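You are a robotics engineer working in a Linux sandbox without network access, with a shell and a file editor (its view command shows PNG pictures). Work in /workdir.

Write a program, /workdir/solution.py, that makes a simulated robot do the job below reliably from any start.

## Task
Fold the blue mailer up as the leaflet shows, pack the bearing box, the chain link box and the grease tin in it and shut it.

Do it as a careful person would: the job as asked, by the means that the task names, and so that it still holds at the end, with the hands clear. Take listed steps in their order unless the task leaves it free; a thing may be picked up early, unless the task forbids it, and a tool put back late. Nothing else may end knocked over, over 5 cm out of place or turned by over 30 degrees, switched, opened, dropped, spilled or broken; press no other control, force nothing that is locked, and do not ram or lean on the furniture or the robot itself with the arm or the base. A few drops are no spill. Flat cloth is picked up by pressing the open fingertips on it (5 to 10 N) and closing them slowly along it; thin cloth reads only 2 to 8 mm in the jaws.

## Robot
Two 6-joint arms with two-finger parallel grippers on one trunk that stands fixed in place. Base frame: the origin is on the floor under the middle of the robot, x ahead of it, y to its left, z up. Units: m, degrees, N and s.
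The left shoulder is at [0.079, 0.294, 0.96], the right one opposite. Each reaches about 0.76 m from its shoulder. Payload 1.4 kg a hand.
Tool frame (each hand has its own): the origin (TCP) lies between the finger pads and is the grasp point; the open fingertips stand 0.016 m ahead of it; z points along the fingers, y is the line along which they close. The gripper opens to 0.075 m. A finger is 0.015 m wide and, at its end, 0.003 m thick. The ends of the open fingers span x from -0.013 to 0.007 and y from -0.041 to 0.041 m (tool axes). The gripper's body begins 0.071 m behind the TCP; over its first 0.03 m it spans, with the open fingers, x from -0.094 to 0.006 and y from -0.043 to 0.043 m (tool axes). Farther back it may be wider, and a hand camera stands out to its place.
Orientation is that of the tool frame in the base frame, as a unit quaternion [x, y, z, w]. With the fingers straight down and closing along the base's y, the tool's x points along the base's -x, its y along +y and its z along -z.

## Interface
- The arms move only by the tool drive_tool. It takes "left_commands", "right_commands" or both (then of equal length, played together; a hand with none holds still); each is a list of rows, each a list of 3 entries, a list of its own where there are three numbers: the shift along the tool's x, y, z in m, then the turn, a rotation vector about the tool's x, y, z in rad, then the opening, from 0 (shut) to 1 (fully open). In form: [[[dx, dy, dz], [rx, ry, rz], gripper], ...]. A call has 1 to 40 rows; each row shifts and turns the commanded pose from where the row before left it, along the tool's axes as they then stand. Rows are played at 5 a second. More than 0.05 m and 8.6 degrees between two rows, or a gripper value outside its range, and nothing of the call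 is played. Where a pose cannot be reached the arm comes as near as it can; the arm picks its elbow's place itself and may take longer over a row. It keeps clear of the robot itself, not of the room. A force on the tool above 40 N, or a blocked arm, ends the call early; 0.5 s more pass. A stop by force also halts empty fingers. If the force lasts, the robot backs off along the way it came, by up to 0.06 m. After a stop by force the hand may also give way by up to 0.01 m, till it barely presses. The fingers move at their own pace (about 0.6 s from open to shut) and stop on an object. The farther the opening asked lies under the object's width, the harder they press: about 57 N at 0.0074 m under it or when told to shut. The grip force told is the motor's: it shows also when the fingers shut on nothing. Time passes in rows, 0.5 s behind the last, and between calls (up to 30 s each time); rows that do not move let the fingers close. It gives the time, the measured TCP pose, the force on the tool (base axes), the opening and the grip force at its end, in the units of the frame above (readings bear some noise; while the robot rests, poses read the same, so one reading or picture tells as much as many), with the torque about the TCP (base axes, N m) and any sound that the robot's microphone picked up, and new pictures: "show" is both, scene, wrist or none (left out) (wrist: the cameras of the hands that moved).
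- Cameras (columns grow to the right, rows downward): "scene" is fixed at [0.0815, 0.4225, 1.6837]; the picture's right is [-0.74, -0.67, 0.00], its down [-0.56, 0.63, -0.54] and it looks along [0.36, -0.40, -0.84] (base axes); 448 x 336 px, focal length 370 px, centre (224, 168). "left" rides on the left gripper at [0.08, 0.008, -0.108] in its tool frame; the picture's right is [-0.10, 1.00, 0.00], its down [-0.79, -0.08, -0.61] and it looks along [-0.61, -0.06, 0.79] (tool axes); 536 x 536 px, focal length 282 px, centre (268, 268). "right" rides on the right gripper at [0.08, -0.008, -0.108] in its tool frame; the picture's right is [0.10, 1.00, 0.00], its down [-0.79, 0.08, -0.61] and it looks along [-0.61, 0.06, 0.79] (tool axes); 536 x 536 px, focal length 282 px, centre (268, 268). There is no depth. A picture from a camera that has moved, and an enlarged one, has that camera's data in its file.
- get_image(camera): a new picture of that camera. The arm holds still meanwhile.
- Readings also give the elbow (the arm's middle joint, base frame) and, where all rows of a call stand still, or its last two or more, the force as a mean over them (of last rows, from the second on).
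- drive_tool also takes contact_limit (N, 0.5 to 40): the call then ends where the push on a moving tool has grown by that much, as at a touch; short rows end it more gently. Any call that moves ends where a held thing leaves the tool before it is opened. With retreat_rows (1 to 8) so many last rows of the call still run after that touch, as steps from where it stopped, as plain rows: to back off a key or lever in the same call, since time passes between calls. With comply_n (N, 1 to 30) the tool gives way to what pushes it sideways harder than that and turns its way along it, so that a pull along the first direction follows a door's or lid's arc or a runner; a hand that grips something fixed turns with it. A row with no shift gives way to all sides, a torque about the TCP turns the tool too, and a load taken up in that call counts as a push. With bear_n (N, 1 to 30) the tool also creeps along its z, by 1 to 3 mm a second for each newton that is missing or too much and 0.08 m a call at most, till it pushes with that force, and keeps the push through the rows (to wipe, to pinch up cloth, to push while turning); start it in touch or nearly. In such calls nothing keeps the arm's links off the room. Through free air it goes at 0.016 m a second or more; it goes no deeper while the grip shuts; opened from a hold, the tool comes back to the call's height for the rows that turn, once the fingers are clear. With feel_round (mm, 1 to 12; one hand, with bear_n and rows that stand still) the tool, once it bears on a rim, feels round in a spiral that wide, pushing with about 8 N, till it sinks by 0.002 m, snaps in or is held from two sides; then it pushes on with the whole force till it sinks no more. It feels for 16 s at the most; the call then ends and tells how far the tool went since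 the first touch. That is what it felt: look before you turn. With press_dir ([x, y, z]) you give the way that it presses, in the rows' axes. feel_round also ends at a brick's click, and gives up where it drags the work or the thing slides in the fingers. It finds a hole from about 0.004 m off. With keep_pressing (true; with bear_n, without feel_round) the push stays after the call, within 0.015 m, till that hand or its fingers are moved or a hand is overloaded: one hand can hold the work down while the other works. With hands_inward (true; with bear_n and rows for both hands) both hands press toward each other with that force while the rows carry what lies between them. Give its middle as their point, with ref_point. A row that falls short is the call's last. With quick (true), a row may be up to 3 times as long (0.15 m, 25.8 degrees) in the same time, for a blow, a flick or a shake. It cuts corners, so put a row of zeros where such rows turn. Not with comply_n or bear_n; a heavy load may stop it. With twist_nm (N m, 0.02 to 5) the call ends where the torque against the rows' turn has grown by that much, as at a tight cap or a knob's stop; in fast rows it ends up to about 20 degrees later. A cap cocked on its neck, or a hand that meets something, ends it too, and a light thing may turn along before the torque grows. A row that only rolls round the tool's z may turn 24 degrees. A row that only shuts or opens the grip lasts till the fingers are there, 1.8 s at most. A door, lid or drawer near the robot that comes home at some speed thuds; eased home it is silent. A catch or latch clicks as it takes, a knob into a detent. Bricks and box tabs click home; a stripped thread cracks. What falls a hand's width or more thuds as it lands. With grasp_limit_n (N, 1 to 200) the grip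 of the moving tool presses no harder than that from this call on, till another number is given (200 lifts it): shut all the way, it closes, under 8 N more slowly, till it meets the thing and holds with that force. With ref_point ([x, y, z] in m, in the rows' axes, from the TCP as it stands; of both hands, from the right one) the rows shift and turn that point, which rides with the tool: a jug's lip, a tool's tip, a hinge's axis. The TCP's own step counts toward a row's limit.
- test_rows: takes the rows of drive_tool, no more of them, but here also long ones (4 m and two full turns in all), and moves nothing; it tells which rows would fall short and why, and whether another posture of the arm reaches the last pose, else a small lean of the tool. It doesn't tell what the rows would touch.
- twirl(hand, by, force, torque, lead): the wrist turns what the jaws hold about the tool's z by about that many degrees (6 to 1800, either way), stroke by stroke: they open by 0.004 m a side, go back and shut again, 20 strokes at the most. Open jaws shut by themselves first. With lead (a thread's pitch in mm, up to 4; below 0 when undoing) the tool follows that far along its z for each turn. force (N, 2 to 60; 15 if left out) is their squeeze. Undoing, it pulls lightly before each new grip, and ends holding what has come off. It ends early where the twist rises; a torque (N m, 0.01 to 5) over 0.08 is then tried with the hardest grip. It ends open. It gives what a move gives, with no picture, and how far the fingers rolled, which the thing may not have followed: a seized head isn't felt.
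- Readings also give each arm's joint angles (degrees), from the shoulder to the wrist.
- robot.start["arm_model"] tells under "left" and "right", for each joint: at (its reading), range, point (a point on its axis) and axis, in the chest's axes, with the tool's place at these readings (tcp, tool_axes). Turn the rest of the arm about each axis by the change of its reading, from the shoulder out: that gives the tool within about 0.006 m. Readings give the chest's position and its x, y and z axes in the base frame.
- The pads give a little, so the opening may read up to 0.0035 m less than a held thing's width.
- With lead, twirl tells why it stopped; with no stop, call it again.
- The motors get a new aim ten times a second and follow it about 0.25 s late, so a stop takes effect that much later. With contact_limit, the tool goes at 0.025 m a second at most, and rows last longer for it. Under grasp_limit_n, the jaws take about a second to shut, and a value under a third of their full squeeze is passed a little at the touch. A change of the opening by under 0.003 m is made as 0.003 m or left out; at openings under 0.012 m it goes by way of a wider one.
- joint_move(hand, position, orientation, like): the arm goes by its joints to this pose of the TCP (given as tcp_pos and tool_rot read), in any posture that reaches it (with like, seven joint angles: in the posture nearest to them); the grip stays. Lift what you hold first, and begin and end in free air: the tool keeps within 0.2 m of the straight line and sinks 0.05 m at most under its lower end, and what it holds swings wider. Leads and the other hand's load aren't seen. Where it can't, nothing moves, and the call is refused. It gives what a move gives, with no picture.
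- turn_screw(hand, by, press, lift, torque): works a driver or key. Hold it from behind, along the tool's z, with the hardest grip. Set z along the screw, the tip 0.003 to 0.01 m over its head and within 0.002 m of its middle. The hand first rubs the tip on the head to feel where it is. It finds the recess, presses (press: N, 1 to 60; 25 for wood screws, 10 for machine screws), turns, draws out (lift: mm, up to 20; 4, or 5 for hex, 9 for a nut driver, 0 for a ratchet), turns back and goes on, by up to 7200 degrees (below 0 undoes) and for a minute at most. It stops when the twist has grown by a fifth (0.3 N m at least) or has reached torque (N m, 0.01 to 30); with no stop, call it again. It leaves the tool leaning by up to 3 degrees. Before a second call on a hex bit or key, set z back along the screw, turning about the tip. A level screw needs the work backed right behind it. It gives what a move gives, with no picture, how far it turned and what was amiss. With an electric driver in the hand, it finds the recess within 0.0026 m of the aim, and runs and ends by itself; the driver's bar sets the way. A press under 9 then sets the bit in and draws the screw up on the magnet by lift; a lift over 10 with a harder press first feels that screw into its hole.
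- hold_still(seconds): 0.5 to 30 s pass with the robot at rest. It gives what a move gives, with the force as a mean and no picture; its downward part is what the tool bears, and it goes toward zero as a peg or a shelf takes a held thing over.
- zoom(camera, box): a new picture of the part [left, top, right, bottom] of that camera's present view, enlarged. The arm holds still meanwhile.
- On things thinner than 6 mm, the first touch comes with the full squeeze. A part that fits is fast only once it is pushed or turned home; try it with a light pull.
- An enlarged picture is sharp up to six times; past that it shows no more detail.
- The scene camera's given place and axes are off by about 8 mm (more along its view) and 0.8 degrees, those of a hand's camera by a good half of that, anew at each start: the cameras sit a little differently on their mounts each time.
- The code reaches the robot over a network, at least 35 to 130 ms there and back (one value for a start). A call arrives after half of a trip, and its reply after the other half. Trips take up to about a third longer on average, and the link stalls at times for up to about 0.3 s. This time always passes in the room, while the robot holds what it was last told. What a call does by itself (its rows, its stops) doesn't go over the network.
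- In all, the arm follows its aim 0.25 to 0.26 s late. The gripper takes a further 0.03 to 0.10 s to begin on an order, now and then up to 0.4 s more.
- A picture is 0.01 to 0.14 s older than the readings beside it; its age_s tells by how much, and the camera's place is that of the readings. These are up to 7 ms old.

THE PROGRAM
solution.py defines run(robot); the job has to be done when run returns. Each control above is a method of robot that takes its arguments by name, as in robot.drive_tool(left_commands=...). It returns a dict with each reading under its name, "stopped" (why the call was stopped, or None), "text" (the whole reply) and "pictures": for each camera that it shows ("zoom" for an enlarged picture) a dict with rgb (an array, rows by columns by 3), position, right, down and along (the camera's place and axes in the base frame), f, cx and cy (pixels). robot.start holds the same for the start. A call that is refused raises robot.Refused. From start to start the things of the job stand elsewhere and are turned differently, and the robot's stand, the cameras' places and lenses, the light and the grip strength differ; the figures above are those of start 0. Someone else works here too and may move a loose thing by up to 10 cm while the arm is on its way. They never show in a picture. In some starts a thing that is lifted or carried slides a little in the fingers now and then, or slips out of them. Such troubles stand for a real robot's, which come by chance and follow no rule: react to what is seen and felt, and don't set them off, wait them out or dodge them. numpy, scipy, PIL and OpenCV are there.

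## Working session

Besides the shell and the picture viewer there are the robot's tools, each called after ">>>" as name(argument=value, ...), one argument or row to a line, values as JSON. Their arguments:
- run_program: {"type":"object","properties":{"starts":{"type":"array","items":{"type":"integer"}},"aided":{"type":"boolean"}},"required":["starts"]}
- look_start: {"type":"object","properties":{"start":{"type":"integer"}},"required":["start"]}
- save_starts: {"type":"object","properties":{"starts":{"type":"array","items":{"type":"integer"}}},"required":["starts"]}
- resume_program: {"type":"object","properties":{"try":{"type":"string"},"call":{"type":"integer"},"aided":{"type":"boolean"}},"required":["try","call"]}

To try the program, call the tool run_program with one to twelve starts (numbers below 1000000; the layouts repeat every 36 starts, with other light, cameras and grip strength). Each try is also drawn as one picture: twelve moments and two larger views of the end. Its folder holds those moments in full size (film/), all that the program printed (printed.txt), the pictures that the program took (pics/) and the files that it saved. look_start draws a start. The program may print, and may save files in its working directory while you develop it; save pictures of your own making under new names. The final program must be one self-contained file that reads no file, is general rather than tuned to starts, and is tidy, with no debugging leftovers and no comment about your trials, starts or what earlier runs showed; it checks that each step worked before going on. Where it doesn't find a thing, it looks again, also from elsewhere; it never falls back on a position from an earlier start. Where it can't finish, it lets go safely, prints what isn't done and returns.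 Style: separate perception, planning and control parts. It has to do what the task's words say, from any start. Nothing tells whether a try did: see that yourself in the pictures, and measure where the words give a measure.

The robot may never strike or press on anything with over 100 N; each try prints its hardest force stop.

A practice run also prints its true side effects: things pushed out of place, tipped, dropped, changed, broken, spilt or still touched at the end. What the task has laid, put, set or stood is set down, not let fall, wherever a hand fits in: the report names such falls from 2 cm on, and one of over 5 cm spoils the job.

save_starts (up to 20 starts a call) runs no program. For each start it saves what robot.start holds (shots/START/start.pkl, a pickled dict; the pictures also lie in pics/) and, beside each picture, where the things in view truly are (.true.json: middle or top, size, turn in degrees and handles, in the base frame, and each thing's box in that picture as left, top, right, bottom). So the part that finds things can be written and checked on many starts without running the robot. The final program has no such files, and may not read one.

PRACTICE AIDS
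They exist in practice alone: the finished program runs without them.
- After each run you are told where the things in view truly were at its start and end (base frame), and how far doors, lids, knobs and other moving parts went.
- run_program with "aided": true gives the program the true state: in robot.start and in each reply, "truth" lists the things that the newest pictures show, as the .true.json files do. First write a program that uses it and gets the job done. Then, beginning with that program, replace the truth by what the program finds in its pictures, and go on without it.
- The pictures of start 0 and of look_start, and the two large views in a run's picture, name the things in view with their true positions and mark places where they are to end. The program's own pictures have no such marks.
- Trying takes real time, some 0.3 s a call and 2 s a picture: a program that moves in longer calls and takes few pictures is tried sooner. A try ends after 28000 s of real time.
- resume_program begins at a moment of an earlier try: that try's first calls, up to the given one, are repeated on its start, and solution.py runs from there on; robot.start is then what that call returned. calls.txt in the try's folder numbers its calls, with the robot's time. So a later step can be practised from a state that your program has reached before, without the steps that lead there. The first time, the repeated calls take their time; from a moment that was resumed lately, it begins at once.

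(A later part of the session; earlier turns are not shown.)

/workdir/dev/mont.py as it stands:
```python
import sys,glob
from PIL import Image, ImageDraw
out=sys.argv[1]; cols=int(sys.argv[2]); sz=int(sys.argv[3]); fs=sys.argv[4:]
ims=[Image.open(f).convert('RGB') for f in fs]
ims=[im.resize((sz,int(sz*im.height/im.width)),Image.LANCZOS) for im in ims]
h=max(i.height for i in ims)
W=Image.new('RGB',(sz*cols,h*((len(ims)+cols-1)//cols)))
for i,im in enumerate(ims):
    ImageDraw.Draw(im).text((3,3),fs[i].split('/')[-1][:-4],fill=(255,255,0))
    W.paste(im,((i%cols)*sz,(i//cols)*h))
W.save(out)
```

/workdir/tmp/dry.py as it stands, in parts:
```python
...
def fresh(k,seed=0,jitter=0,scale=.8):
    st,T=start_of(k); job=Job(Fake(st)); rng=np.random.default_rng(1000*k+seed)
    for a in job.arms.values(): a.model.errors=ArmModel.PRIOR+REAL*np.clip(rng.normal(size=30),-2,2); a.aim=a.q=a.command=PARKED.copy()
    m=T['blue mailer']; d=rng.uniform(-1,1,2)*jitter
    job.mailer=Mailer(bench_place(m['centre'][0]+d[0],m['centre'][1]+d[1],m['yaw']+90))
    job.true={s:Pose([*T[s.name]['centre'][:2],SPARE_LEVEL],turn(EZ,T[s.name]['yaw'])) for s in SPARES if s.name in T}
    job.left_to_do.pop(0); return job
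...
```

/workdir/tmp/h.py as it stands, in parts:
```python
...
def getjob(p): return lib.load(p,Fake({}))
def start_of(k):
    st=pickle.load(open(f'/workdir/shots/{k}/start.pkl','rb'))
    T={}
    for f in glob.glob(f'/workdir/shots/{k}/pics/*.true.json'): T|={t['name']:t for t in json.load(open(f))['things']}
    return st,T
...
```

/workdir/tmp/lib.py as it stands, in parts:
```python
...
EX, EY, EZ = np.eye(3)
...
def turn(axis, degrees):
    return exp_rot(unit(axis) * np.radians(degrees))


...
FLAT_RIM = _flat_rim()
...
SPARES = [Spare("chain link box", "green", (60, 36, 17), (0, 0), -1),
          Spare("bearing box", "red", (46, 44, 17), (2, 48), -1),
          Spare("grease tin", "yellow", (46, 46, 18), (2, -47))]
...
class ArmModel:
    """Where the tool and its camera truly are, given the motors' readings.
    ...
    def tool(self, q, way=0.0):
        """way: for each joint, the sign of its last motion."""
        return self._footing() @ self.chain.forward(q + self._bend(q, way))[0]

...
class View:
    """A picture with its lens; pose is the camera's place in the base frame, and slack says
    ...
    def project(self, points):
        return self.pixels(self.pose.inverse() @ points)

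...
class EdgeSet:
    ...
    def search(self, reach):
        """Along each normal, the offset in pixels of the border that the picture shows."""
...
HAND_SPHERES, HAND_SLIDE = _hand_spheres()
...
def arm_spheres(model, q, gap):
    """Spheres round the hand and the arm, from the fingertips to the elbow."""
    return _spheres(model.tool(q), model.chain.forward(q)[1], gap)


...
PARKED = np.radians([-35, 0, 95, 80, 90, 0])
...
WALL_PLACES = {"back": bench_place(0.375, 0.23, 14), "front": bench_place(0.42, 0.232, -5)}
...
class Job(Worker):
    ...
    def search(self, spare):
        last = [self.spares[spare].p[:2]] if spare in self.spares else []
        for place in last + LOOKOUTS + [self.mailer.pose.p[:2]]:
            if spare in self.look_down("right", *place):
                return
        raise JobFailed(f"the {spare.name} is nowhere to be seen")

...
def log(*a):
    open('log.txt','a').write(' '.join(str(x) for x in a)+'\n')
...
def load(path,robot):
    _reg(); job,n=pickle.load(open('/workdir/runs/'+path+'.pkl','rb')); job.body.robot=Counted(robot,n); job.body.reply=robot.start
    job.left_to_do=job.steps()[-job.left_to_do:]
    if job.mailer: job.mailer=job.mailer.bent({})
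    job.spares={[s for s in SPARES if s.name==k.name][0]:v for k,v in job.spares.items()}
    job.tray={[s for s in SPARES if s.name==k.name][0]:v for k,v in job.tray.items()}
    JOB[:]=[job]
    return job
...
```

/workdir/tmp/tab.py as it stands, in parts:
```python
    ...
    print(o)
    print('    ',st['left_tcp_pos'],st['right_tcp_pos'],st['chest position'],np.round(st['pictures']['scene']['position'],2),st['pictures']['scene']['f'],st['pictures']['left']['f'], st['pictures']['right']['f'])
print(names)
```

View /workdir/tmp/m.png

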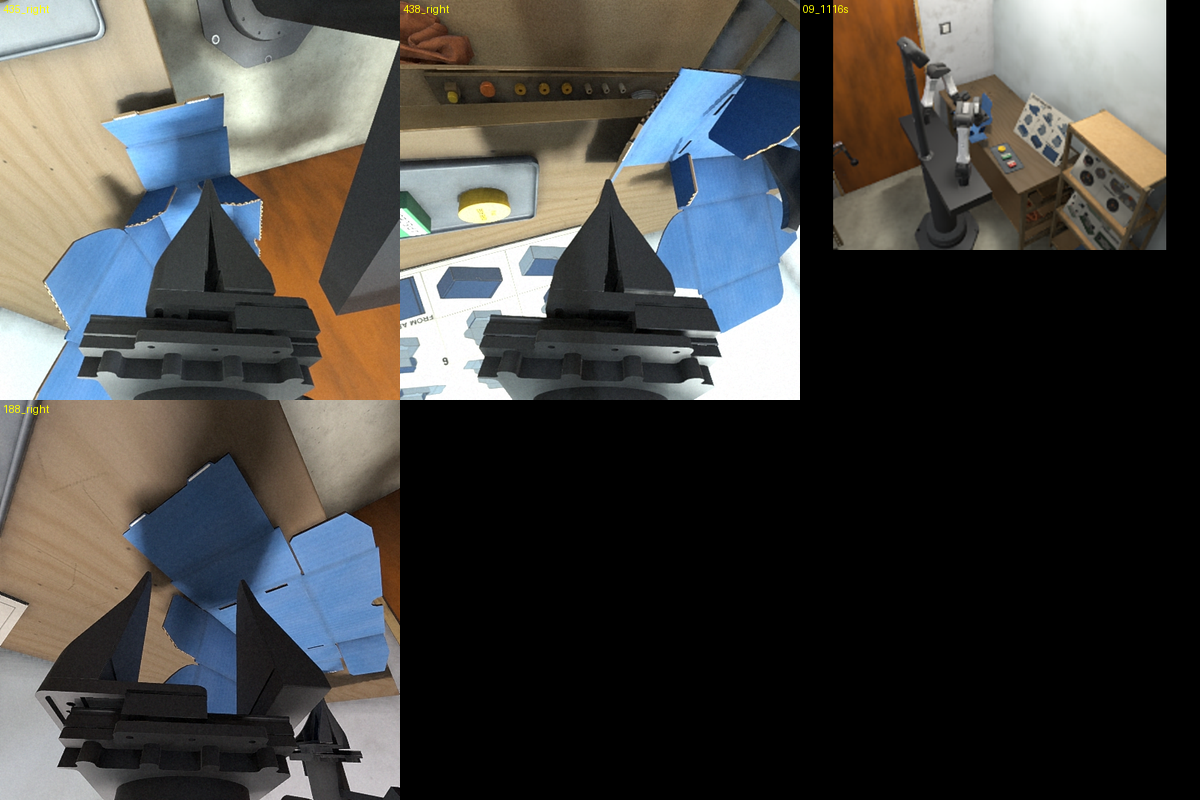

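```bash
cd /workdir; head -32 runs/080_start21/log.txt | cut -c1-170 | grep -v "STOP"; grep -n "tray\|box=\|tin=" runs/080_start25/log.txt | head -5 | cut -c1-200; sed -n 8,16p runs/080_start25/log.txt | cut -c1-170;  sed -n 12,18p runs/080_start13/log.txt | cut -c1-170; python3 dev/mont.py tmp/m.png 3 440 runs/080_start21/film/0[01]*.png runs/080_start21/pics/000_scene.png
```

```text
STAGE s00 find the blank #0 t0
      #1 M=[0.303, 0.277, 0.741] -33 t0
FAIL stopped in row 18 (right hand): the arm was blocked; the commanded pose is now the measured one ['attempt', 'calibrate', 'park', 'go', 'follow', '_play']
free_hands #21
FAIL stopped in row 28 (right hand): the arm was blocked; the commanded pose is now the measured one ['attempt', 'calibrate', 'park', 'go', 'follow', '_play']
free_hands #46
  misfits [0.7, 0.6, 0.6, 0.9, 0.4, 0.8, 1.6, 0.5, 0.8, 0.4, 0.8, 0.4, 0.6, 0.6, 0.4, 0.4, 0.8] tips ['right', 'left'] [0.296 0.274] -33
STAGE s01 raise the back wall #89 t177
plan L lift ear_back_left -0.005 0.052 0 -1 m17 
plan R press right [ 0.016 -0.185 0  ] (15, 0, 0) m22 
drag [0.355 0.241] 2 press right [ 0.02 -0.125 0  ] (15, 25, 0) m19 press left [0.02 0.125 0  ] (0, 0, 0) m28
  see#93 [0.297 0.275] -33 s0.97/359 
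      #96 M=[0.335, 0.246, 0.742] -7 t0
  see#98 [0.332 0.243] -7 s0.91/298 ['floor']
FAIL the right arm cannot reach [0.42  0.12  0.759] ['set_up', 'place', 'drag', 'move_both', 'track']
free_hands #98
      #100 M=[0.34, 0.233, 0.742] -5 t0
  see#106 [0.335 0.231] -6 s0.98/200 
plan L lift ear_back_left -0.005 0.052 0 -1 m17 
plan R press right [ 0.016 -0.185 0  ] (15, 0, 0) m22 
drag [0.375 0.23 ] 14 press right [ 0.02 -0.125 0  ] (15, 0, 45) m16 press left [0.02 0.125 0  ] (0, 0, 0) m28
  see#110 [0.333 0.23 ] -6 s0.89/404 
      #113 M=[0.369, 0.233, 0.742] 9 t0
  see#115 [0.364 0.23 ] 9 s0.91/312 ['floor']
FAIL the right arm cannot reach [0.443 0.121 0.759] ['set_up', 'place', 'drag', 'move_both', 'track']
free_hands #115
      #117 M=[0.371, 0.222, 0.742] 10 t0
FAIL stopped in row 20 (right hand): the arm was blocked; the commanded pose is now the measured one ['free_hands', 'park', 'go', 'follow', '_play']
free_hands #121
26:      #76 M=[0.388, 0.234, 0.741] 20 t0 bearing box=[0.346, -0.181, 0.752] chain link box=[0.378, -0.114, 0.752]
38:      #107 bearing box=[0.341, -0.189, 0.752] chain link box=[0.37, -0.121, 0.752]
58:      #150 grease tin=[0.398, -0.055, 0.753]
124:      #256 back=75 spares tray=[0.366, -0.126, 0.745]
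136:      #272 M=[0.372, 0.238, 0.742] 3 t0 bearing box=[0.338, -0.199, 0.752] chain link box=[0.363, -0.129, 0.752] grease tin=[0.388, -0.061, 0.753]
  see#45 [0.429 0.274] 37 s0.96/370 
      #48 M=[0.42, 0.263, 0.741] 36 t0
  see#50 [0.391 0.233] 18 s0.35/237 ['floor']
  SEARCH [0.435 0.266] 38
  see#51 [0.426 0.264] 36 s0.95/283 ['floor']
      #52 M=[0.417, 0.25, 0.741] 37 t0
FAIL right hand out of reach, approached as far as the arm can: row 17 (row 17: the arm would meet the robot's body; short by 0.005 m and 0.0 degrees) ['place', 'drag', '
free_hands #52
  see#60 [0.417 0.248] 37 s0.97/299 
  see#52 [0.384 0.23 ] 1 s0.50/219 ['floor']
      #53 M=[0.375, 0.249, 0.742] 16 t0
  see#55 [0.389 0.249] 16 s0.88/293 ['floor']
      #56 M=[0.362, 0.23, 0.742] 13 t0
  see#58 [0.376 0.234] 13 s0.90/289 ['floor']
FAIL left hand out of reach, approached as far as the arm can: row 1 (row 1: the arm would meet the robot's body; short by 0.004 m and 1.0 degrees) ['place', 'drag', 'mov
free_hands #59
```

View /workdir/tmp/m.png

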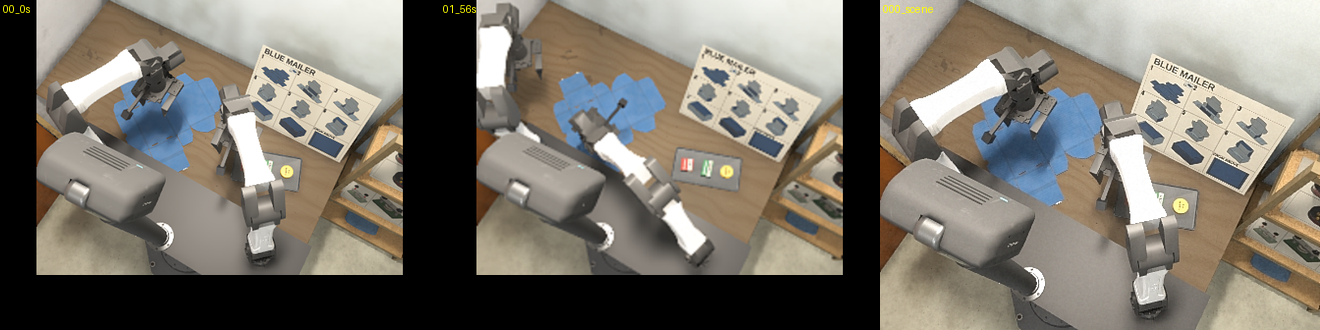

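```bash
cd /workdir; cat > tmp/q3.py <<'EOF'
from dry import *
rows=[]
for k in range(36):
    st,T=start_of(k); m=T['blue mailer']['centre']; tr=T.get('spares tray',{}).get('centre',[0,0]); lf=[t for n,t in T.items() if 'leaflet' in n or 'card' in n]
    rows.append((m[0],k,m[1],tr[:2],lf[0]['centre'][:2] if lf else None,lf[0]['yaw'] if lf else None,np.round(st['right_tcp_pos'],2).tolist()))
for r in sorted(rows)[:9]+sorted(rows)[-3:]: print(r)
print(list(T)[-8:])
ims=[]
for r in sorted(rows)[:6]:
    st,T=start_of(r[1]); v=View(st['pictures']['scene']); im=v.rgb[...,::-1].astype('u1').copy()
    m=ArmModel(st,'right')
    for b,c in ((-35,(0,0,255)),(-12,(0,255,0))):
        S=arm_spheres(m,np.radians([b,0,95,80,90,0]),.075)
        for p in v.project(S[:len(HAND_SPHERES)+2,:3]): cv2.circle(im,tuple(int(x) for x in p),2,c,-1)
    for y in (-.3,-.4,-.5):
        for x in (.2,.3,.4,.5): cv2.circle(im,tuple(int(x) for x in v.project(np.array([x,y,.74]))),2,(255,255,0),-1)
    cv2.putText(im,str(r[1]),(5,20),0,.7,(0,255,255),2); ims.append(im)
print(S[:,:3].min(0),S[:,:3].max(0),m.tool(PARKED).p)
cv2.imwrite('m.png',np.vstack([np.hstack(ims[:3]),np.hstack(ims[3:])]))
EOF
cd tmp; python3 q3.py
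```

```text
(0.303, 21, 0.277, [0.35, -0.192], None, None, [0.26, -0.08, 1.0])
(0.333, 19, 0.105, [0, 0], None, None, [0.28, -0.17, 1.02])
(0.345, 5, 0.087, [0.393, -0.256], None, None, [0.31, -0.24, 0.98])
(0.35, 33, 0.132, [0.389, -0.27], None, None, [0.32, -0.23, 0.98])
(0.364, 22, 0.139, [0.377, -0.224], None, None, [0.28, -0.18, 1.02])
(0.378, 24, 0.203, [0.393, -0.146], None, None, [0.31, -0.11, 0.97])
(0.384, 1, 0.147, [0.401, -0.254], None, None, [0.32, -0.23, 1.03])
(0.39, 17, 0.183, [0.422, -0.155], None, None, [0.36, -0.17, 0.95])
(0.395, 14, 0.088, [0.474, -0.315], None, None, [0.31, -0.25, 1.02])
(0.485, 28, 0.222, [0, 0], None, None, [0.27, -0.45, 0.96])
(0.488, 0, 0.246, [0, 0], None, None, [0.28, -0.44, 1.02])
(0.495, 20, 0.094, [0, 0], None, None, [0.23, -0.5, 0.96])
['blue mailer right inner wall', 'blue mailer right outer wall', 'blue mailer right wall top', 'spares tray', 'blue mailer left outer wall', 'blue mailer left wall top', 'blue mailer back wall', 'blue mailer right back ear']
[ 0.0795 -0.4112  1.0029] [ 0.3709 -0.3042  1.2623] [ 0.2589 -0.4405  1.0168]
```

View /workdir/tmp/m.png

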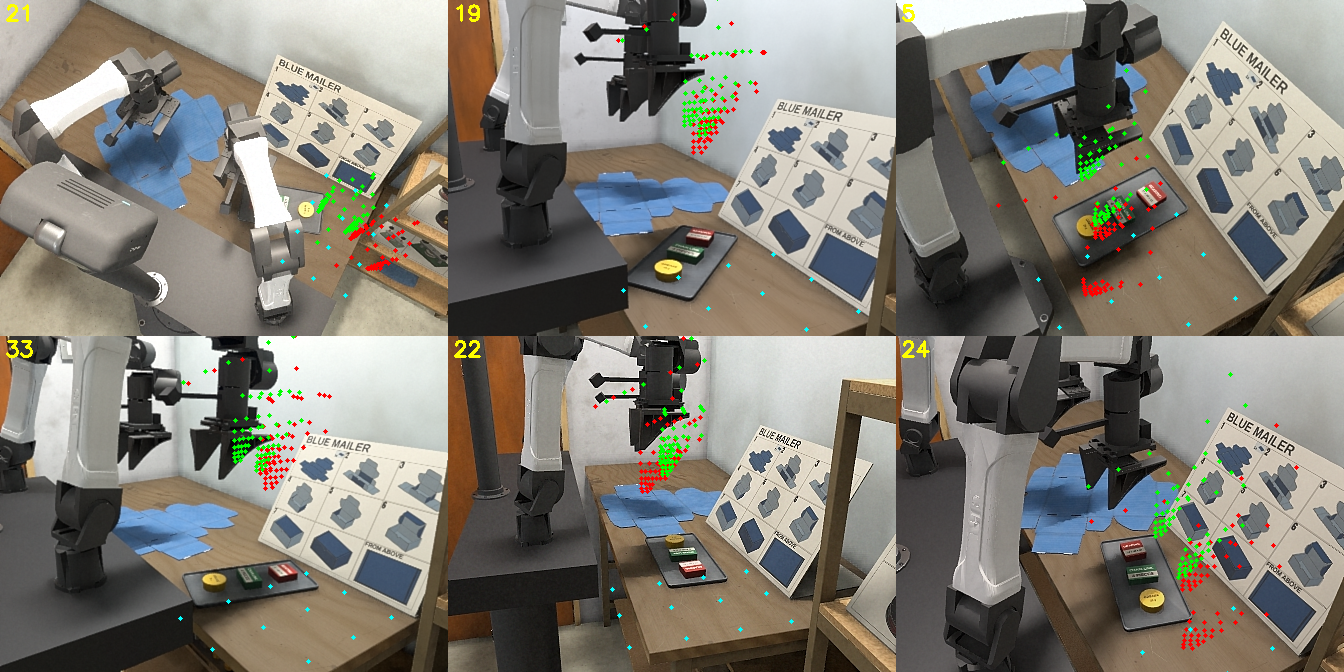

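```bash
cd /workdir; sed -n 4,45p runs/080_start25/log.txt | grep -v "see#\|SEARCH" | cut -c1-150; cat > tmp/q3.py <<'EOF'
from dry import *
out=[]
for k in range(36):
    st,T=start_of(k); t=T.get('spares tray')
    P=np.array([T[s.name]['centre'][:2] for s in SPARES if s.name in T])
    if t:
        c=np.array([(a*t['size'][0]/2,b*t['size'][1]/2,0) for a in (1,-1) for b in (1,-1)])@turn(EZ,t['yaw']).T+t['centre']
        out.append((round(c[:,1].max(),3),k,np.round(c[c[:,1].argmax(),0],3),t['size']))
print(sorted(out)[::-1][:8]); print(start_of(25)[1].get('spares tray'))
EOF
cd tmp; python3 q3.py
```

```text
STAGE s01 raise the back wall #41 t93
plan L lift ear_back_left -0.005 0.052 0 -1 m17 
plan R press right [ 0.016 -0.185 0  ] (15, 0, 0) m21 
drag [0.375 0.23 ] 14 press right [ 0.02 -0.125 0  ] (50, 0, -45) m14 press left [0.02 0.125 0  ] (0, 0, 0) m28
      #48 M=[0.42, 0.263, 0.741] 36 t0
      #52 M=[0.417, 0.25, 0.741] 37 t0
FAIL right hand out of reach, approached as far as the arm can: row 17 (row 17: the arm would meet the robot's body; short by 0.005 m and 0.0 degrees)
free_hands #52
plan L lift ear_back_left -0.005 0.052 0 -1 m17 
plan R press right [ 0.016 -0.185 0  ] (15, 0, 0) m21 
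drag [0.375 0.23 ] 14 press right [ 0.02 -0.125 0  ] (40, 0, 0) m13 press left [0.02 0.125 0  ] (0, 0, 0) m28
      #67 M=[0.401, 0.235, 0.741] 26 t0
      #70 M=[0.401, 0.237, 0.741] 24 t0
      #76 M=[0.388, 0.234, 0.741] 20 t0 bearing box=[0.346, -0.181, 0.752] chain link box=[0.378, -0.114, 0.752]
drag [0.375 0.23 ] 14 press right [ 0.02 -0.125 0  ] (28, 0, 0) m22 press left [0.02 0.125 0  ] (0, 0, 0) m29
      #87 M=[0.383, 0.233, 0.741] 19 t0
      #96 M=[0.381, 0.231, 0.741] 17 t0
drag [0.375 0.23 ] 14 press right [ 0.02 -0.125 0  ] (28, 0, 0) m27 press left [0.02 0.125 0  ] (0, 0, 0) m29
      #107 bearing box=[0.341, -0.189, 0.752] chain link box=[0.37, -0.121, 0.752]
plan L lift ear_back_left -0.005 0.052 0 -1 m17 
plan R press right [ 0.016 -0.185 0  ] (15, 0, 0) m16 
[(np.float64(-0.008), 24, np.float64(0.365), [0.13, 0.25, 0.01]), (np.float64(-0.011), 10, np.float64(0.424), [0.13, 0.25, 0.01]), (np.float64(-0.012), 8, np.float64(0.479), [0.13, 0.25, 0.01]), (np.float64(-0.021), 12, np.float64(0.484), [0.13, 0.25, 0.01]), (np.float64(-0.028), 23, np.float64(0.45), [0.13, 0.25, 0.01]), (np.float64(-0.04), 17, np.float64(0.504), [0.13, 0.25, 0.01]), (np.float64(-0.049), 11, np.float64(0.277), [0.13, 0.25, 0.01]), (np.float64(-0.053), 21, np.float64(0.371), [0.13, 0.25, 0.01])]
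None
```

```bash
cd /workdir; cat > tmp/q4.py <<'EOF'
import re,numpy as np
def spot(P,s): 
    a=np.radians(P[2]); return np.array(P[:2])+np.array([[np.cos(a),-np.sin(a)],[np.sin(a),np.cos(a)]])@s
for k in (1,2,3,5,6,7,9,13,18,20,21,25):
    M=None; cur=None; out=[]
    for l in open(f'runs/080_start{k}/log.txt'):
        if 'STAGE s08' in l: break
        m=re.search(r'M=\[([-\d.]+), ([-\d.]+), [-\d.]+\] (-?\d+)',l)
        if l.startswith('drag'):
            g=re.match(r'drag \[\s*([-\d.]+)\s+([-\d.]+)\s*\] (-?\d+) press right \[\s*([-\d.]+)\s+([-\d.]+).*?\] \((.*?)\).*press left \[\s*([-\d.]+)\s+([-\d.]+).*?\] \((.*?)\)',l)
            cur=(M,[float(x) for x in g.groups()[:3]],g)
        elif m:
            M=[float(x) for x in m.groups()]
            if cur and cur[0]:
                A,G,g=cur; s=''
                for sp,att in ((np.array([float(g[4]),float(g[5])]),g[6]),(np.array([float(g[7]),float(g[8])]),g[9])):
                    want=spot(G,sp)-spot(A,sp); got=spot(M,sp)-spot(A,sp); n=np.linalg.norm(want)
                    s+=f"({att.replace(' ','')}){n*1e3:.0f}>{got@want/n*1e3:.0f} "
                out.append(s); cur=None
    print(k,'| '.join(out[:6]))
EOF
python3 tmp/q4.py
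```

```text
1 (15,0,-45)77>70 (0,0,0)90>82 | (15,0,0)23>17 (0,25,0)95>72 | (15,0,0)15>12 (0,0,0)27>26 | (15,0,0)43>39 (0,0,0)101>84 | (15,0,0)56>42 (15,-50,90)140>102 | (15,0,0)31>28 (0,0,0)99>74 
2 (40,0,0)89>73 (0,0,0)59>64 | (15,0,0)16>18 (15,0,45)106>59 | (15,0,0)30>29 (0,25,0)62>55 | (15,0,0)40>47 (0,0,0)92>85 | (15,0,0)45>39 (15,-50,90)136>111 | (15,0,0)33>27 (0,0,0)102>89 
3 (28,0,45)111>88 (0,0,0)95>78 | (15,0,0)27>19 (0,25,0)89>65 | (15,0,0)32>27 (0,0,0)84>65 | (15,0,0)56>41 (15,-50,90)131>108 | (15,0,0)26>27 (0,0,0)108>75 
5 (28,0,0)150>136 (0,0,0)143>132 | (15,0,0)13>13 (15,0,45)109>90 | (15,0,0)14>15 (0,0,0)20>27 | (15,0,0)42>42 (0,0,0)106>88 | (15,0,0)57>50 (15,-80,90)137>127 | (15,0,0)30>26 (0,0,0)112>83 
6 (50,-25,-45)138>60 (0,0,0)78>65 | (15,0,0)10>11 (15,0,45)112>86 | (15,0,0)17>15 (0,0,0)30>28 | (15,0,0)40>36 (0,0,0)98>74 | (15,0,0)52>43 (15,-50,90)142>113 | (15,0,0)36>29 (0,0,0)112>87 
7 (28,0,-45)51>49 (0,0,0)86>79 | (15,0,0)16>20 (15,-50,90)113>96 | (15,0,0)14>17 (0,0,0)20>23 | (15,0,0)44>46 (0,0,0)102>92 | (15,0,0)49>45 (15,-50,90)132>110 | (15,0,0)34>32 (0,0,0)107>90 
9 (28,0,0)112>102 (0,0,0)112>102 | (15,0,0)19>24 (15,0,45)97>86 | (15,0,0)20>20 (0,0,0)26>26 | (15,0,0)41>43 (0,0,0)99>89 | (15,0,0)48>45 (15,-50,90)139>124 | (15,0,0)35>32 (0,0,0)106>90 
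13 (28,0,-45)43>43 (15,0,0)157>123 | (15,0,0)21>13 (0,25,0)116>90 | (15,0,0)28>19 (0,0,0)34>25 | (15,0,0)29>40 (0,0,0)86>86 | (15,0,0)38>45 (15,-50,90)149>130 | (15,0,0)47>32 (0,0,0)102>109 
18 (15,0,-45)41>37 (0,0,0)106>94 | (28,0,0)20>16 (0,0,0)43>40 | (15,0,0)10>14 (15,0,45)114>95 | (15,0,0)21>15 (0,0,0)27>28 | (15,0,0)36>41 (0,0,0)100>93 | (15,0,0)46>44 (15,-50,90)135>117 
20 (40,-25,90)186>165 (0,0,0)171>159 | (15,0,0)22>13 (15,-50,90)114>70 | (15,0,0)7>-2 (0,0,0)38>24 | (15,0,0)13>12 (0,0,0)19>19 | (15,0,0)47>36 (0,0,0)104>94 | (15,0,0)60>44 (15,-50,90)142>105 
21 (15,25,0)135>97 (0,0,0)18>18 | (15,0,45)76>60 (0,0,0)7>2 | (15,0,-45)8>18 (0,25,0)100>96 | (15,0,0)30>27 (0,0,0)88>73 | (15,0,0)60>46 (15,-50,90)135>117 | (15,0,0)25>27 (0,0,0)110>82 
25 (50,0,-45)122>18 (0,0,0)31>11 | (40,0,0)97>45 (0,0,0)9>9 | (28,0,0)27>7 (0,0,0)2>0 | (28,0,0)13>-2 (0,0,0)1>3 | (15,0,0)32>0 (15,-25,90)103>0 | (15,0,0)14>14 (0,0,0)20>21 
```

```bash
cd /workdir; grep "^drag\|M=\|STAGE" runs/080_start25/log.txt | sed 's/press right//; s/press left//; s/, 0.74.\]//; s/bearing.*//' | sed -n 18,62p | cut -c1-120
```

```text
      #194 M=[0.384, 0.234 16 t0
      #201 M=[0.414, 0.235 -2 t0
      #207 M=[0.418, 0.234 -4 t0
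drag [0.435 0.232] -5  [ 0  -0.185 0  ] (15, 0, 0) m16  [0  0.185 0  ] (0, 0, 0) m28
      #231 M=[0.436, 0.236 -5 t0
STAGE s03 fold in the left back ear #264 t562
drag [0.365 0.235] 4  [ 0  -0.185 0  ] (15, 0, 0) m27  [0  0.185 0  ] (0, 0, 0) m28
      #272 M=[0.372, 0.238 3 t0 
      #278 M=[0.365, 0.237 4 t0
STAGE s04 fold in the left front ear #295 t629
STAGE s05 fold in the right front ear #303 t652
STAGE s06 fold in the right back ear #319 t703
drag [0.41  0.222] -26  [ 0.02 -0.185 0  ] (15, 0, 0) m27  [0  0.185 0  ] (15, -50, 90) m16
      #327 M=[0.403, 0.225 -21 t0
      #330 M=[0.407, 0.224 -24 t0
STAGE s07 raise the right side wall #347 t772
drag [0.372 0.232] -3  [ 0  -0.185 0  ] (15, 0, 0) m21  [0  0.185 0  ] (0, 0, 0) m23
      #355 M=[0.381, 0.231 -7 t0
      #358 M=[0.375, 0.234 -4 t0
STAGE s08 raise the left side wall #414 t935
STAGE s09 roll in the right side wall #438 t1000
      #443 back=67 M=[0.373, 0.234 -4 t6
      #444 back=58 M=[0.373, 0.234 -4 t0
      #453 ebR=73 efR=76 innerR=49 outerR=50 M=[0.36, 0.247 -11 t0
      #474 efR=76 innerR=52 outerR=50 M=[0.35, 0.257 -17 t0
drag [0.372 0.232] -3  [ 0  -0.185 0  ] (28, 0, 0) m16  [0  0.185 0  ] (40, -80, 90) m14
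drag [0.372 0.232] -3  [ 0  -0.185 0  ] (28, 0, 0) m18  [0  0.185 0  ] (50, -50, 90) m18
drag [0.372 0.232] -3  [ 0  -0.185 0  ] (28, 0, 0) m18  [0  0.185 0  ] (40, -80, 90) m13
drag [0.372 0.232] -3  [ 0  -0.185 0  ] (28, 0, 0) m16  [0  0.185 0  ] (40, -80, 90) m13
drag [0.372 0.232] -3  [ 0  -0.185 0  ] (28, 0, 0) m17  [0  0.185 0  ] (40, -80, 90) m15
drag [0.372 0.232] -3  [ 0  -0.185 0  ] (28, 0, 0) m18  [0  0.185 0  ] (28, -80, 90) m13
```

```bash
cd /workdir; cat > tmp/q3.py <<'EOF'
from dry import *
job=getjob('080_start25/s01')
import glob
fs=sorted(glob.glob('../runs/080_start25/pics/*_scene.json')); print([f[-14:] for f in fs])
from PIL import Image
ims=[]
for f in fs[:3]:
    j=json.load(open(f)); j['rgb']=np.array(Image.open(f[:-4]+'png').convert('RGB'))
    if 'f' not in j: print(j.keys())
    v=View(j); im=cv2.resize(v.rgb[...,::-1].astype('u1'),None,fx=1.3,fy=1.3)
    for pose,c in ((job.mailer.pose,(0,255,0)),(WALL_PLACES['back'],(0,255,255))):
        for p in v.project(pose@FLAT_RIM[0]): cv2.circle(im,tuple(int(x*1.3) for x in p),1,c,-1)
    ims.append(im)
cv2.imwrite('m.png',np.hstack(ims[:2]))
EOF
cd tmp; python3 q3.py
```

```text
['000_scene.json', '001_scene.json', '065_scene.json', '547_scene.json', '551_scene.json', '555_scene.json', '559_scene.json', '571_scene.json', '591_scene.json', '595_scene.json', '599_scene.json', '603_scene.json', '615_scene.json', '619_scene.json', '623_scene.json', '627_scene.json', '639_scene.json', '643_scene.json', '647_scene.json', '651_scene.json', '663_scene.json']
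```

View /workdir/tmp/m.png

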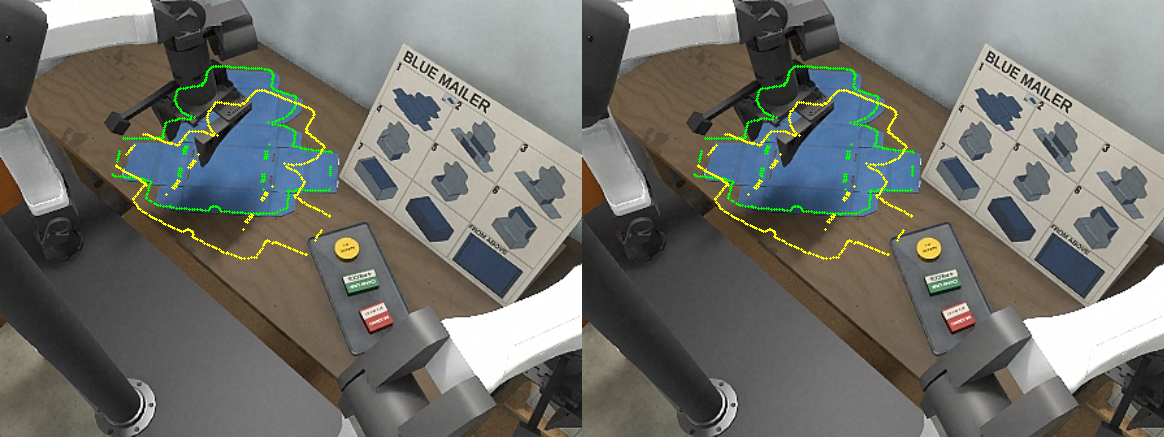

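```bash
cd /workdir; wc -l dev/*.py; cat dev/a_base.py dev/b_model.py
```

```text
   122 dev/a_base.py
   190 dev/b_model.py
    26 dev/b_spares.py
   146 dev/c_arm.py
   404 dev/d_see.py
    82 dev/d_spares.py
   272 dev/e_plan.py
   520 dev/e_strokes.py
    45 dev/e_tpack.py
   111 dev/e_ulid.py
   206 dev/f_ctl.py
   423 dev/g_job.py
   118 dev/g_kpack.py
    55 dev/g_llid.py
    11 dev/mont.py
   138 dev/x_dev.py
  2869 total
"""Fold the blue roll-end mailer, pack the three spares into it and shut it."""
import re
from contextlib import suppress
from copy import copy
from functools import cache, partial
from itertools import product

import cv2
import numpy as np
from scipy.ndimage import map_coordinates
from scipy.optimize import minimize
from scipy.spatial import ConvexHull, cKDTree
from scipy.spatial.transform import Rotation

HANDS = ("left", "right")
MM = 1e-3
EX, EY, EZ = np.eye(3)
FULL_GAP = 0.075
BENCH = 0.74
NO_SPHERES = np.zeros((0, 4))


def other(hand):
    return HANDS[1 - HANDS.index(hand)]


def side_of(hand):
    return 1 - 2 * HANDS.index(hand)


class JobFailed(Exception):
    """A step could not be done."""


# =============================================================================
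# Geometry
# =============================================================================

def unit(v):
    v = np.asarray(v, float)
    return v / np.linalg.norm(v)


def skew(v):
    return np.array([[0, -v[2], v[1]], [v[2], 0, -v[0]], [-v[1], v[0], 0.0]])


def exp_rot(v):
    angle = np.linalg.norm(v)
    if angle < 1e-12:
        return np.eye(3)
    k = skew(np.asarray(v) / angle)
    return np.eye(3) + np.sin(angle) * k + (1 - np.cos(angle)) * k @ k


def log_rot(m):
    v = np.array([m[2, 1] - m[1, 2], m[0, 2] - m[2, 0], m[1, 0] - m[0, 1]]) / 2
    sine, cosine = np.linalg.norm(v), (np.trace(m) - 1) / 2
    if cosine < -0.9:
        return Rotation.from_matrix(m).as_rotvec()
    return v if sine < 1e-12 else v * np.arctan2(sine, cosine) / sine


def turn(axis, degrees):
    return exp_rot(unit(axis) * np.radians(degrees))


def tool_axes(z, x):
    """Tool orientation with the fingers along z and the camera side toward x."""
    z = unit(z)
    x = unit(np.asarray(x, float) - z * np.dot(x, z))
    return np.column_stack([x, np.cross(z, x), z])


def wrap(degrees, period=360.0):
    return (degrees + period / 2) % period - period / 2


def heading(v):
    return np.degrees(np.arctan2(v[1], v[0]))


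class Pose:
    """A rigid transform: position p and orientation R."""

    def __init__(self, p=(0, 0, 0), R=None):
        self.p = np.array(p, float)
        self.R = np.eye(3) if R is None else np.array(R, float)

    def __matmul__(self, other):
        if isinstance(other, Pose):
            return Pose(self.p + self.R @ other.p, self.R @ other.R)
        return np.asarray(other, float) @ self.R.T + self.p

    def inverse(self):
        return Pose(-self.R.T @ self.p, self.R.T)

    def shifted(self, d):
        return Pose(self.p + d, self.R)

    def toward(self, other, share):
        return Pose(self.p + share * (other.p - self.p),
                    self.R @ exp_rot(share * log_rot(self.R.T @ other.R)))

    def gap(self, other):
        """Distance in m and angle in degrees to another pose."""
        return (np.linalg.norm(other.p - self.p),
                np.degrees(np.linalg.norm(log_rot(self.R.T @ other.R))))


def is_near(pose, goal, distance, angle):
    return bool(np.all(np.less(pose.gap(goal), (distance, angle))))


def about(point, axis, degrees):
    R = turn(axis, degrees)
    return Pose(point - R @ np.asarray(point, float), R)


DOWN = tool_axes(-EZ, -EX)


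# =============================================================================
# The mailer: its own frame has the origin on the middle of the floor's upper
# face, x toward the lid, y to the left and z up.
# =============================================================================

CARD = 0.003
HALF_DEPTH, HALF_WIDTH, WALL = 0.0564, 0.0933, 0.0628


def in_outline(outline, point):
    return cv2.pointPolygonTest((outline[:, :2] / MM).astype("f4"),
                                (float(point[0] / MM), float(point[1] / MM)), False) >= 0


def outline_samples(outline, spacing):
    """Points along an outline and the outward normals there."""
    for a, b in zip(outline, np.roll(outline, -1, 0)):
        length = np.linalg.norm(b - a)
        if length < 0.006:
            continue
        along = (b - a) / length
        normal = np.cross(along, EZ)
        if in_outline(outline, (a + b) / 2 + normal * 0.5 * MM):
            normal = -normal
        for s in np.linspace(0.002, length - 0.002, max(2, int(length / spacing))):
            yield a + along * s, normal


class Panel:
    """A flat piece of the blank, hinged to its parent; a positive angle folds it up."""

    def __init__(self, parent, hinge, axis, outline):
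        self.parent = parent
        self.hinge = np.r_[np.array(hinge) * MM, -CARD / 2]
        self.axis = np.r_[axis, 0.0]
        self.outline = np.c_[np.array(outline, float) * MM, np.zeros(len(outline))]
        hull = ConvexHull(self.outline[:, :2])
        self.side_middles = np.c_[hull.points[hull.simplices].mean(1), np.zeros(len(hull.simplices))]
        hull = hull.equations
        self.normals = np.vstack([EZ, -EZ, np.c_[hull[:, :2], np.zeros(len(hull))]])
        self.offsets = np.r_[0, CARD, -hull[:, 2]]
        low, high = self.outline.min(0), self.outline.max(0)
        grid = np.mgrid[low[0]:high[0]:0.006, low[1]:high[1]:0.006].reshape(2, -1).T
        self.cloud = np.array([np.r_[p, 0] for p in grid if self.covers(p)]
                              + [p for p, _ in outline_samples(self.outline, 0.005)]) - EZ * CARD / 2

    def covers(self, point):
        return in_outline(self.outline, point)


def _mirrored(points):
    return [(x, -y) for x, y in points]


def _both_sides(half):
    return half + _mirrored(half)[::-1]


def _blank():
    panels = {
        "floor": Panel(None, (0, 0), (1, 0), _both_sides([(-56.4, 93.3), (56.4, 93.3)])),
        "front": Panel("floor", (-56.4, 0), (0, 1), _both_sides(
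            [(-108.6, 3), (-111, 8.5), (-119, 11.4), (-119, 90), (-56.4, 90)])),
        "back": Panel("floor", (56.4, 0), (0, -1), _both_sides([(56.4, 90), (119.3, 90)])),
        "lid": Panel("back", (119.3, 0), (0, -1), _both_sides([(119.3, 82.3), (228.6, 82.3)])),
        "tuck": Panel("lid", (228.6, 0), (0, -1), _both_sides(
            [(228.6, 77.3), (265, 77.3), (273, 75.6), (280, 71), (284.4, 64), (286, 56)])),
    }
    ear = [(59.5, 89.9), (59.5, 138.3), (64, 142.4), (101, 142.4), (115.2, 117), (117, 89.9)]
    sides = [
        ("ear_back", "back", (88, 89.9), ear),
        ("ear_front", "front", (-88, 89.9), [(-x, y) for x, y in ear]),
        ("outer", "floor", (0, 93.3), [(-56.4, 93.3), (-57.8, 98), (-57.8, 156.3),
                                       (57.8, 156.3), (57.8, 98), (56.4, 93.3)]),
        ("top", "outer", (0, 156.3), [(-53.7, 156.3), (-53.7, 163), (53.7, 163), (53.7, 156.3)]),
        ("inner", "top", (0, 163), [(-53.7, 163), (-50.5, 223.8), (50.5, 223.8), (53.7, 163)]),
        ("wing", "lid", (174, 81.6), [(122, 81.6), (123, 89), (127, 99.3), (136, 112.7),
                                      (149.7, 124.5), (168.5, 135.9), (203.4, 135.9), (222, 81.6)]),
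    ]
    for side in (1, -1):
        for name, parent, (x, y), outline in sides:
            panels[sided(name, side)] = Panel(
                parent if parent in panels else sided(parent, side), (x, side * y), (side, 0),
                outline if side > 0 else _mirrored(outline))
    return panels


def sided(name, side):
    return name + ("_left" if side > 0 else "_right")


PANELS = _blank()
SLOTS = [np.array([(sx * x, sy * y, 0) for x, y in ((18, 84.6), (41.6, 84.6), (41.6, 89), (18, 89))]) * MM
         for sx in (1, -1) for sy in (1, -1)]


def crease_of(name):
    """The narrow top of a side wall bends as much as the inner wall does, so they share one angle."""
    return name.replace("top", "inner")


CREASES = [name for name in PANELS if name != "floor" and crease_of(name) == name]


def lineage(name):
    """The creases between the panel and the floor."""
    return [] if name == "floor" else [crease_of(name)] + lineage(PANELS[name].parent)


def carried_by(crease):
    """The panels that move when this crease bends."""
    return [name for name in PANELS if crease in lineage(name)]


def _joined(name, point, normal):
    """Whether the panel goes on into another one at this point of its outline."""
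    return any(panel.covers(point + normal * 0.0015) for other, panel in PANELS.items()
               if panel.parent == name or other == PANELS[name].parent)


def _edges(name):
    """Points on the panel's cut edges and on the outside of its creases, and the edges' directions there."""
    samples = [(p - EZ * depth, np.cross(n, EZ)) for p, n in outline_samples(PANELS[name].outline, 0.005)
               for depth in ((CARD,) if _joined(name, p, n) else (0, CARD))
               if not (abs(p[1]) > 0.22 and 0.016 < abs(p[0]) < 0.044)
               and not (name == "front" and abs(p[1]) < 0.013 and p[0] < -0.1)]
    return np.array([p for p, _ in samples]), np.array([along for _, along in samples])


EDGES = {name: _edges(name) for name in PANELS}
BLUE_FACES = {name: np.array([True, True] + [_joined(name, *side) for side in zip(panel.side_middles, panel.normals[2:])])
              for name, panel in PANELS.items()}


class Mailer:
    """Where the mailer stands, and how far each crease is bent, in degrees."""

    def __init__(self, pose, angles=None):
        self.pose, self.angles = pose, {name: (angles or {}).get(name, 0.0) for name in CREASES}
        self.panels = {"floor": pose}
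        for name, panel in list(PANELS.items())[1:]:
            self.panels[name] = self.panels[panel.parent] @ about(panel.hinge, panel.axis, self.angles[crease_of(name)])

    def bent(self, angles):
        return Mailer(self.pose, self.angles | angles)

    def placed(self, pose):
        return Mailer(pose, self.angles)

    def is_rolled(self, side):
        return bool(self.angles[sided("inner", side)] > 80)

    def opening(self):
        """How many degrees the lid stands above its shut position."""
        return 180 - self.angles["back"] - self.angles["lid"]

    def crease(self, name):
        """A point on the panel's hinge and the hinge's axis, in the base frame."""
        return self.panels[name] @ PANELS[name].hinge, self.panels[name].R @ PANELS[name].axis

    def cloud(self, without=()):
        return np.vstack([self.panels[name] @ panel.cloud for name, panel in PANELS.items() if name not in without])

    def cast(self, origin, rays):
        """How far along each ray the card lies, and whether it shows a blue face there."""
        depth, blue = np.full(len(rays), np.inf), np.zeros(len(rays), bool)
        for name, panel in PANELS.items():
            pose = self.panels[name]
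            closing = rays @ pose.R @ panel.normals.T + 1e-12
            crossing = (panel.offsets - panel.normals @ (pose.inverse() @ origin)) / closing
            entry = np.where(closing < 0, crossing, -np.inf)
            near = entry.max(1)
            hit = (near > 0) & (near < np.minimum(depth, np.where(closing > 0, crossing, np.inf).min(1)))
            depth[hit], blue[hit] = near[hit], BLUE_FACES[name][entry[hit].argmax(1)]
        return depth, blue


def _flat_rim():
    rim = [(p, -n) for slot in SLOTS for p, n in outline_samples(slot, 0.005)]
    for panel in PANELS.values():
        for p, n in outline_samples(panel.outline, 0.005):
            at_tab = abs(p[1]) > 0.22 and 0.016 < abs(p[0]) < 0.044
            if not at_tab and not any(q.covers(p + n * 0.004) for q in PANELS.values()):
                rim.append((p, n))
    return np.array([p for p, _ in rim]), np.array([n for _, n in rim])


FLAT_RIM = _flat_rim()
```

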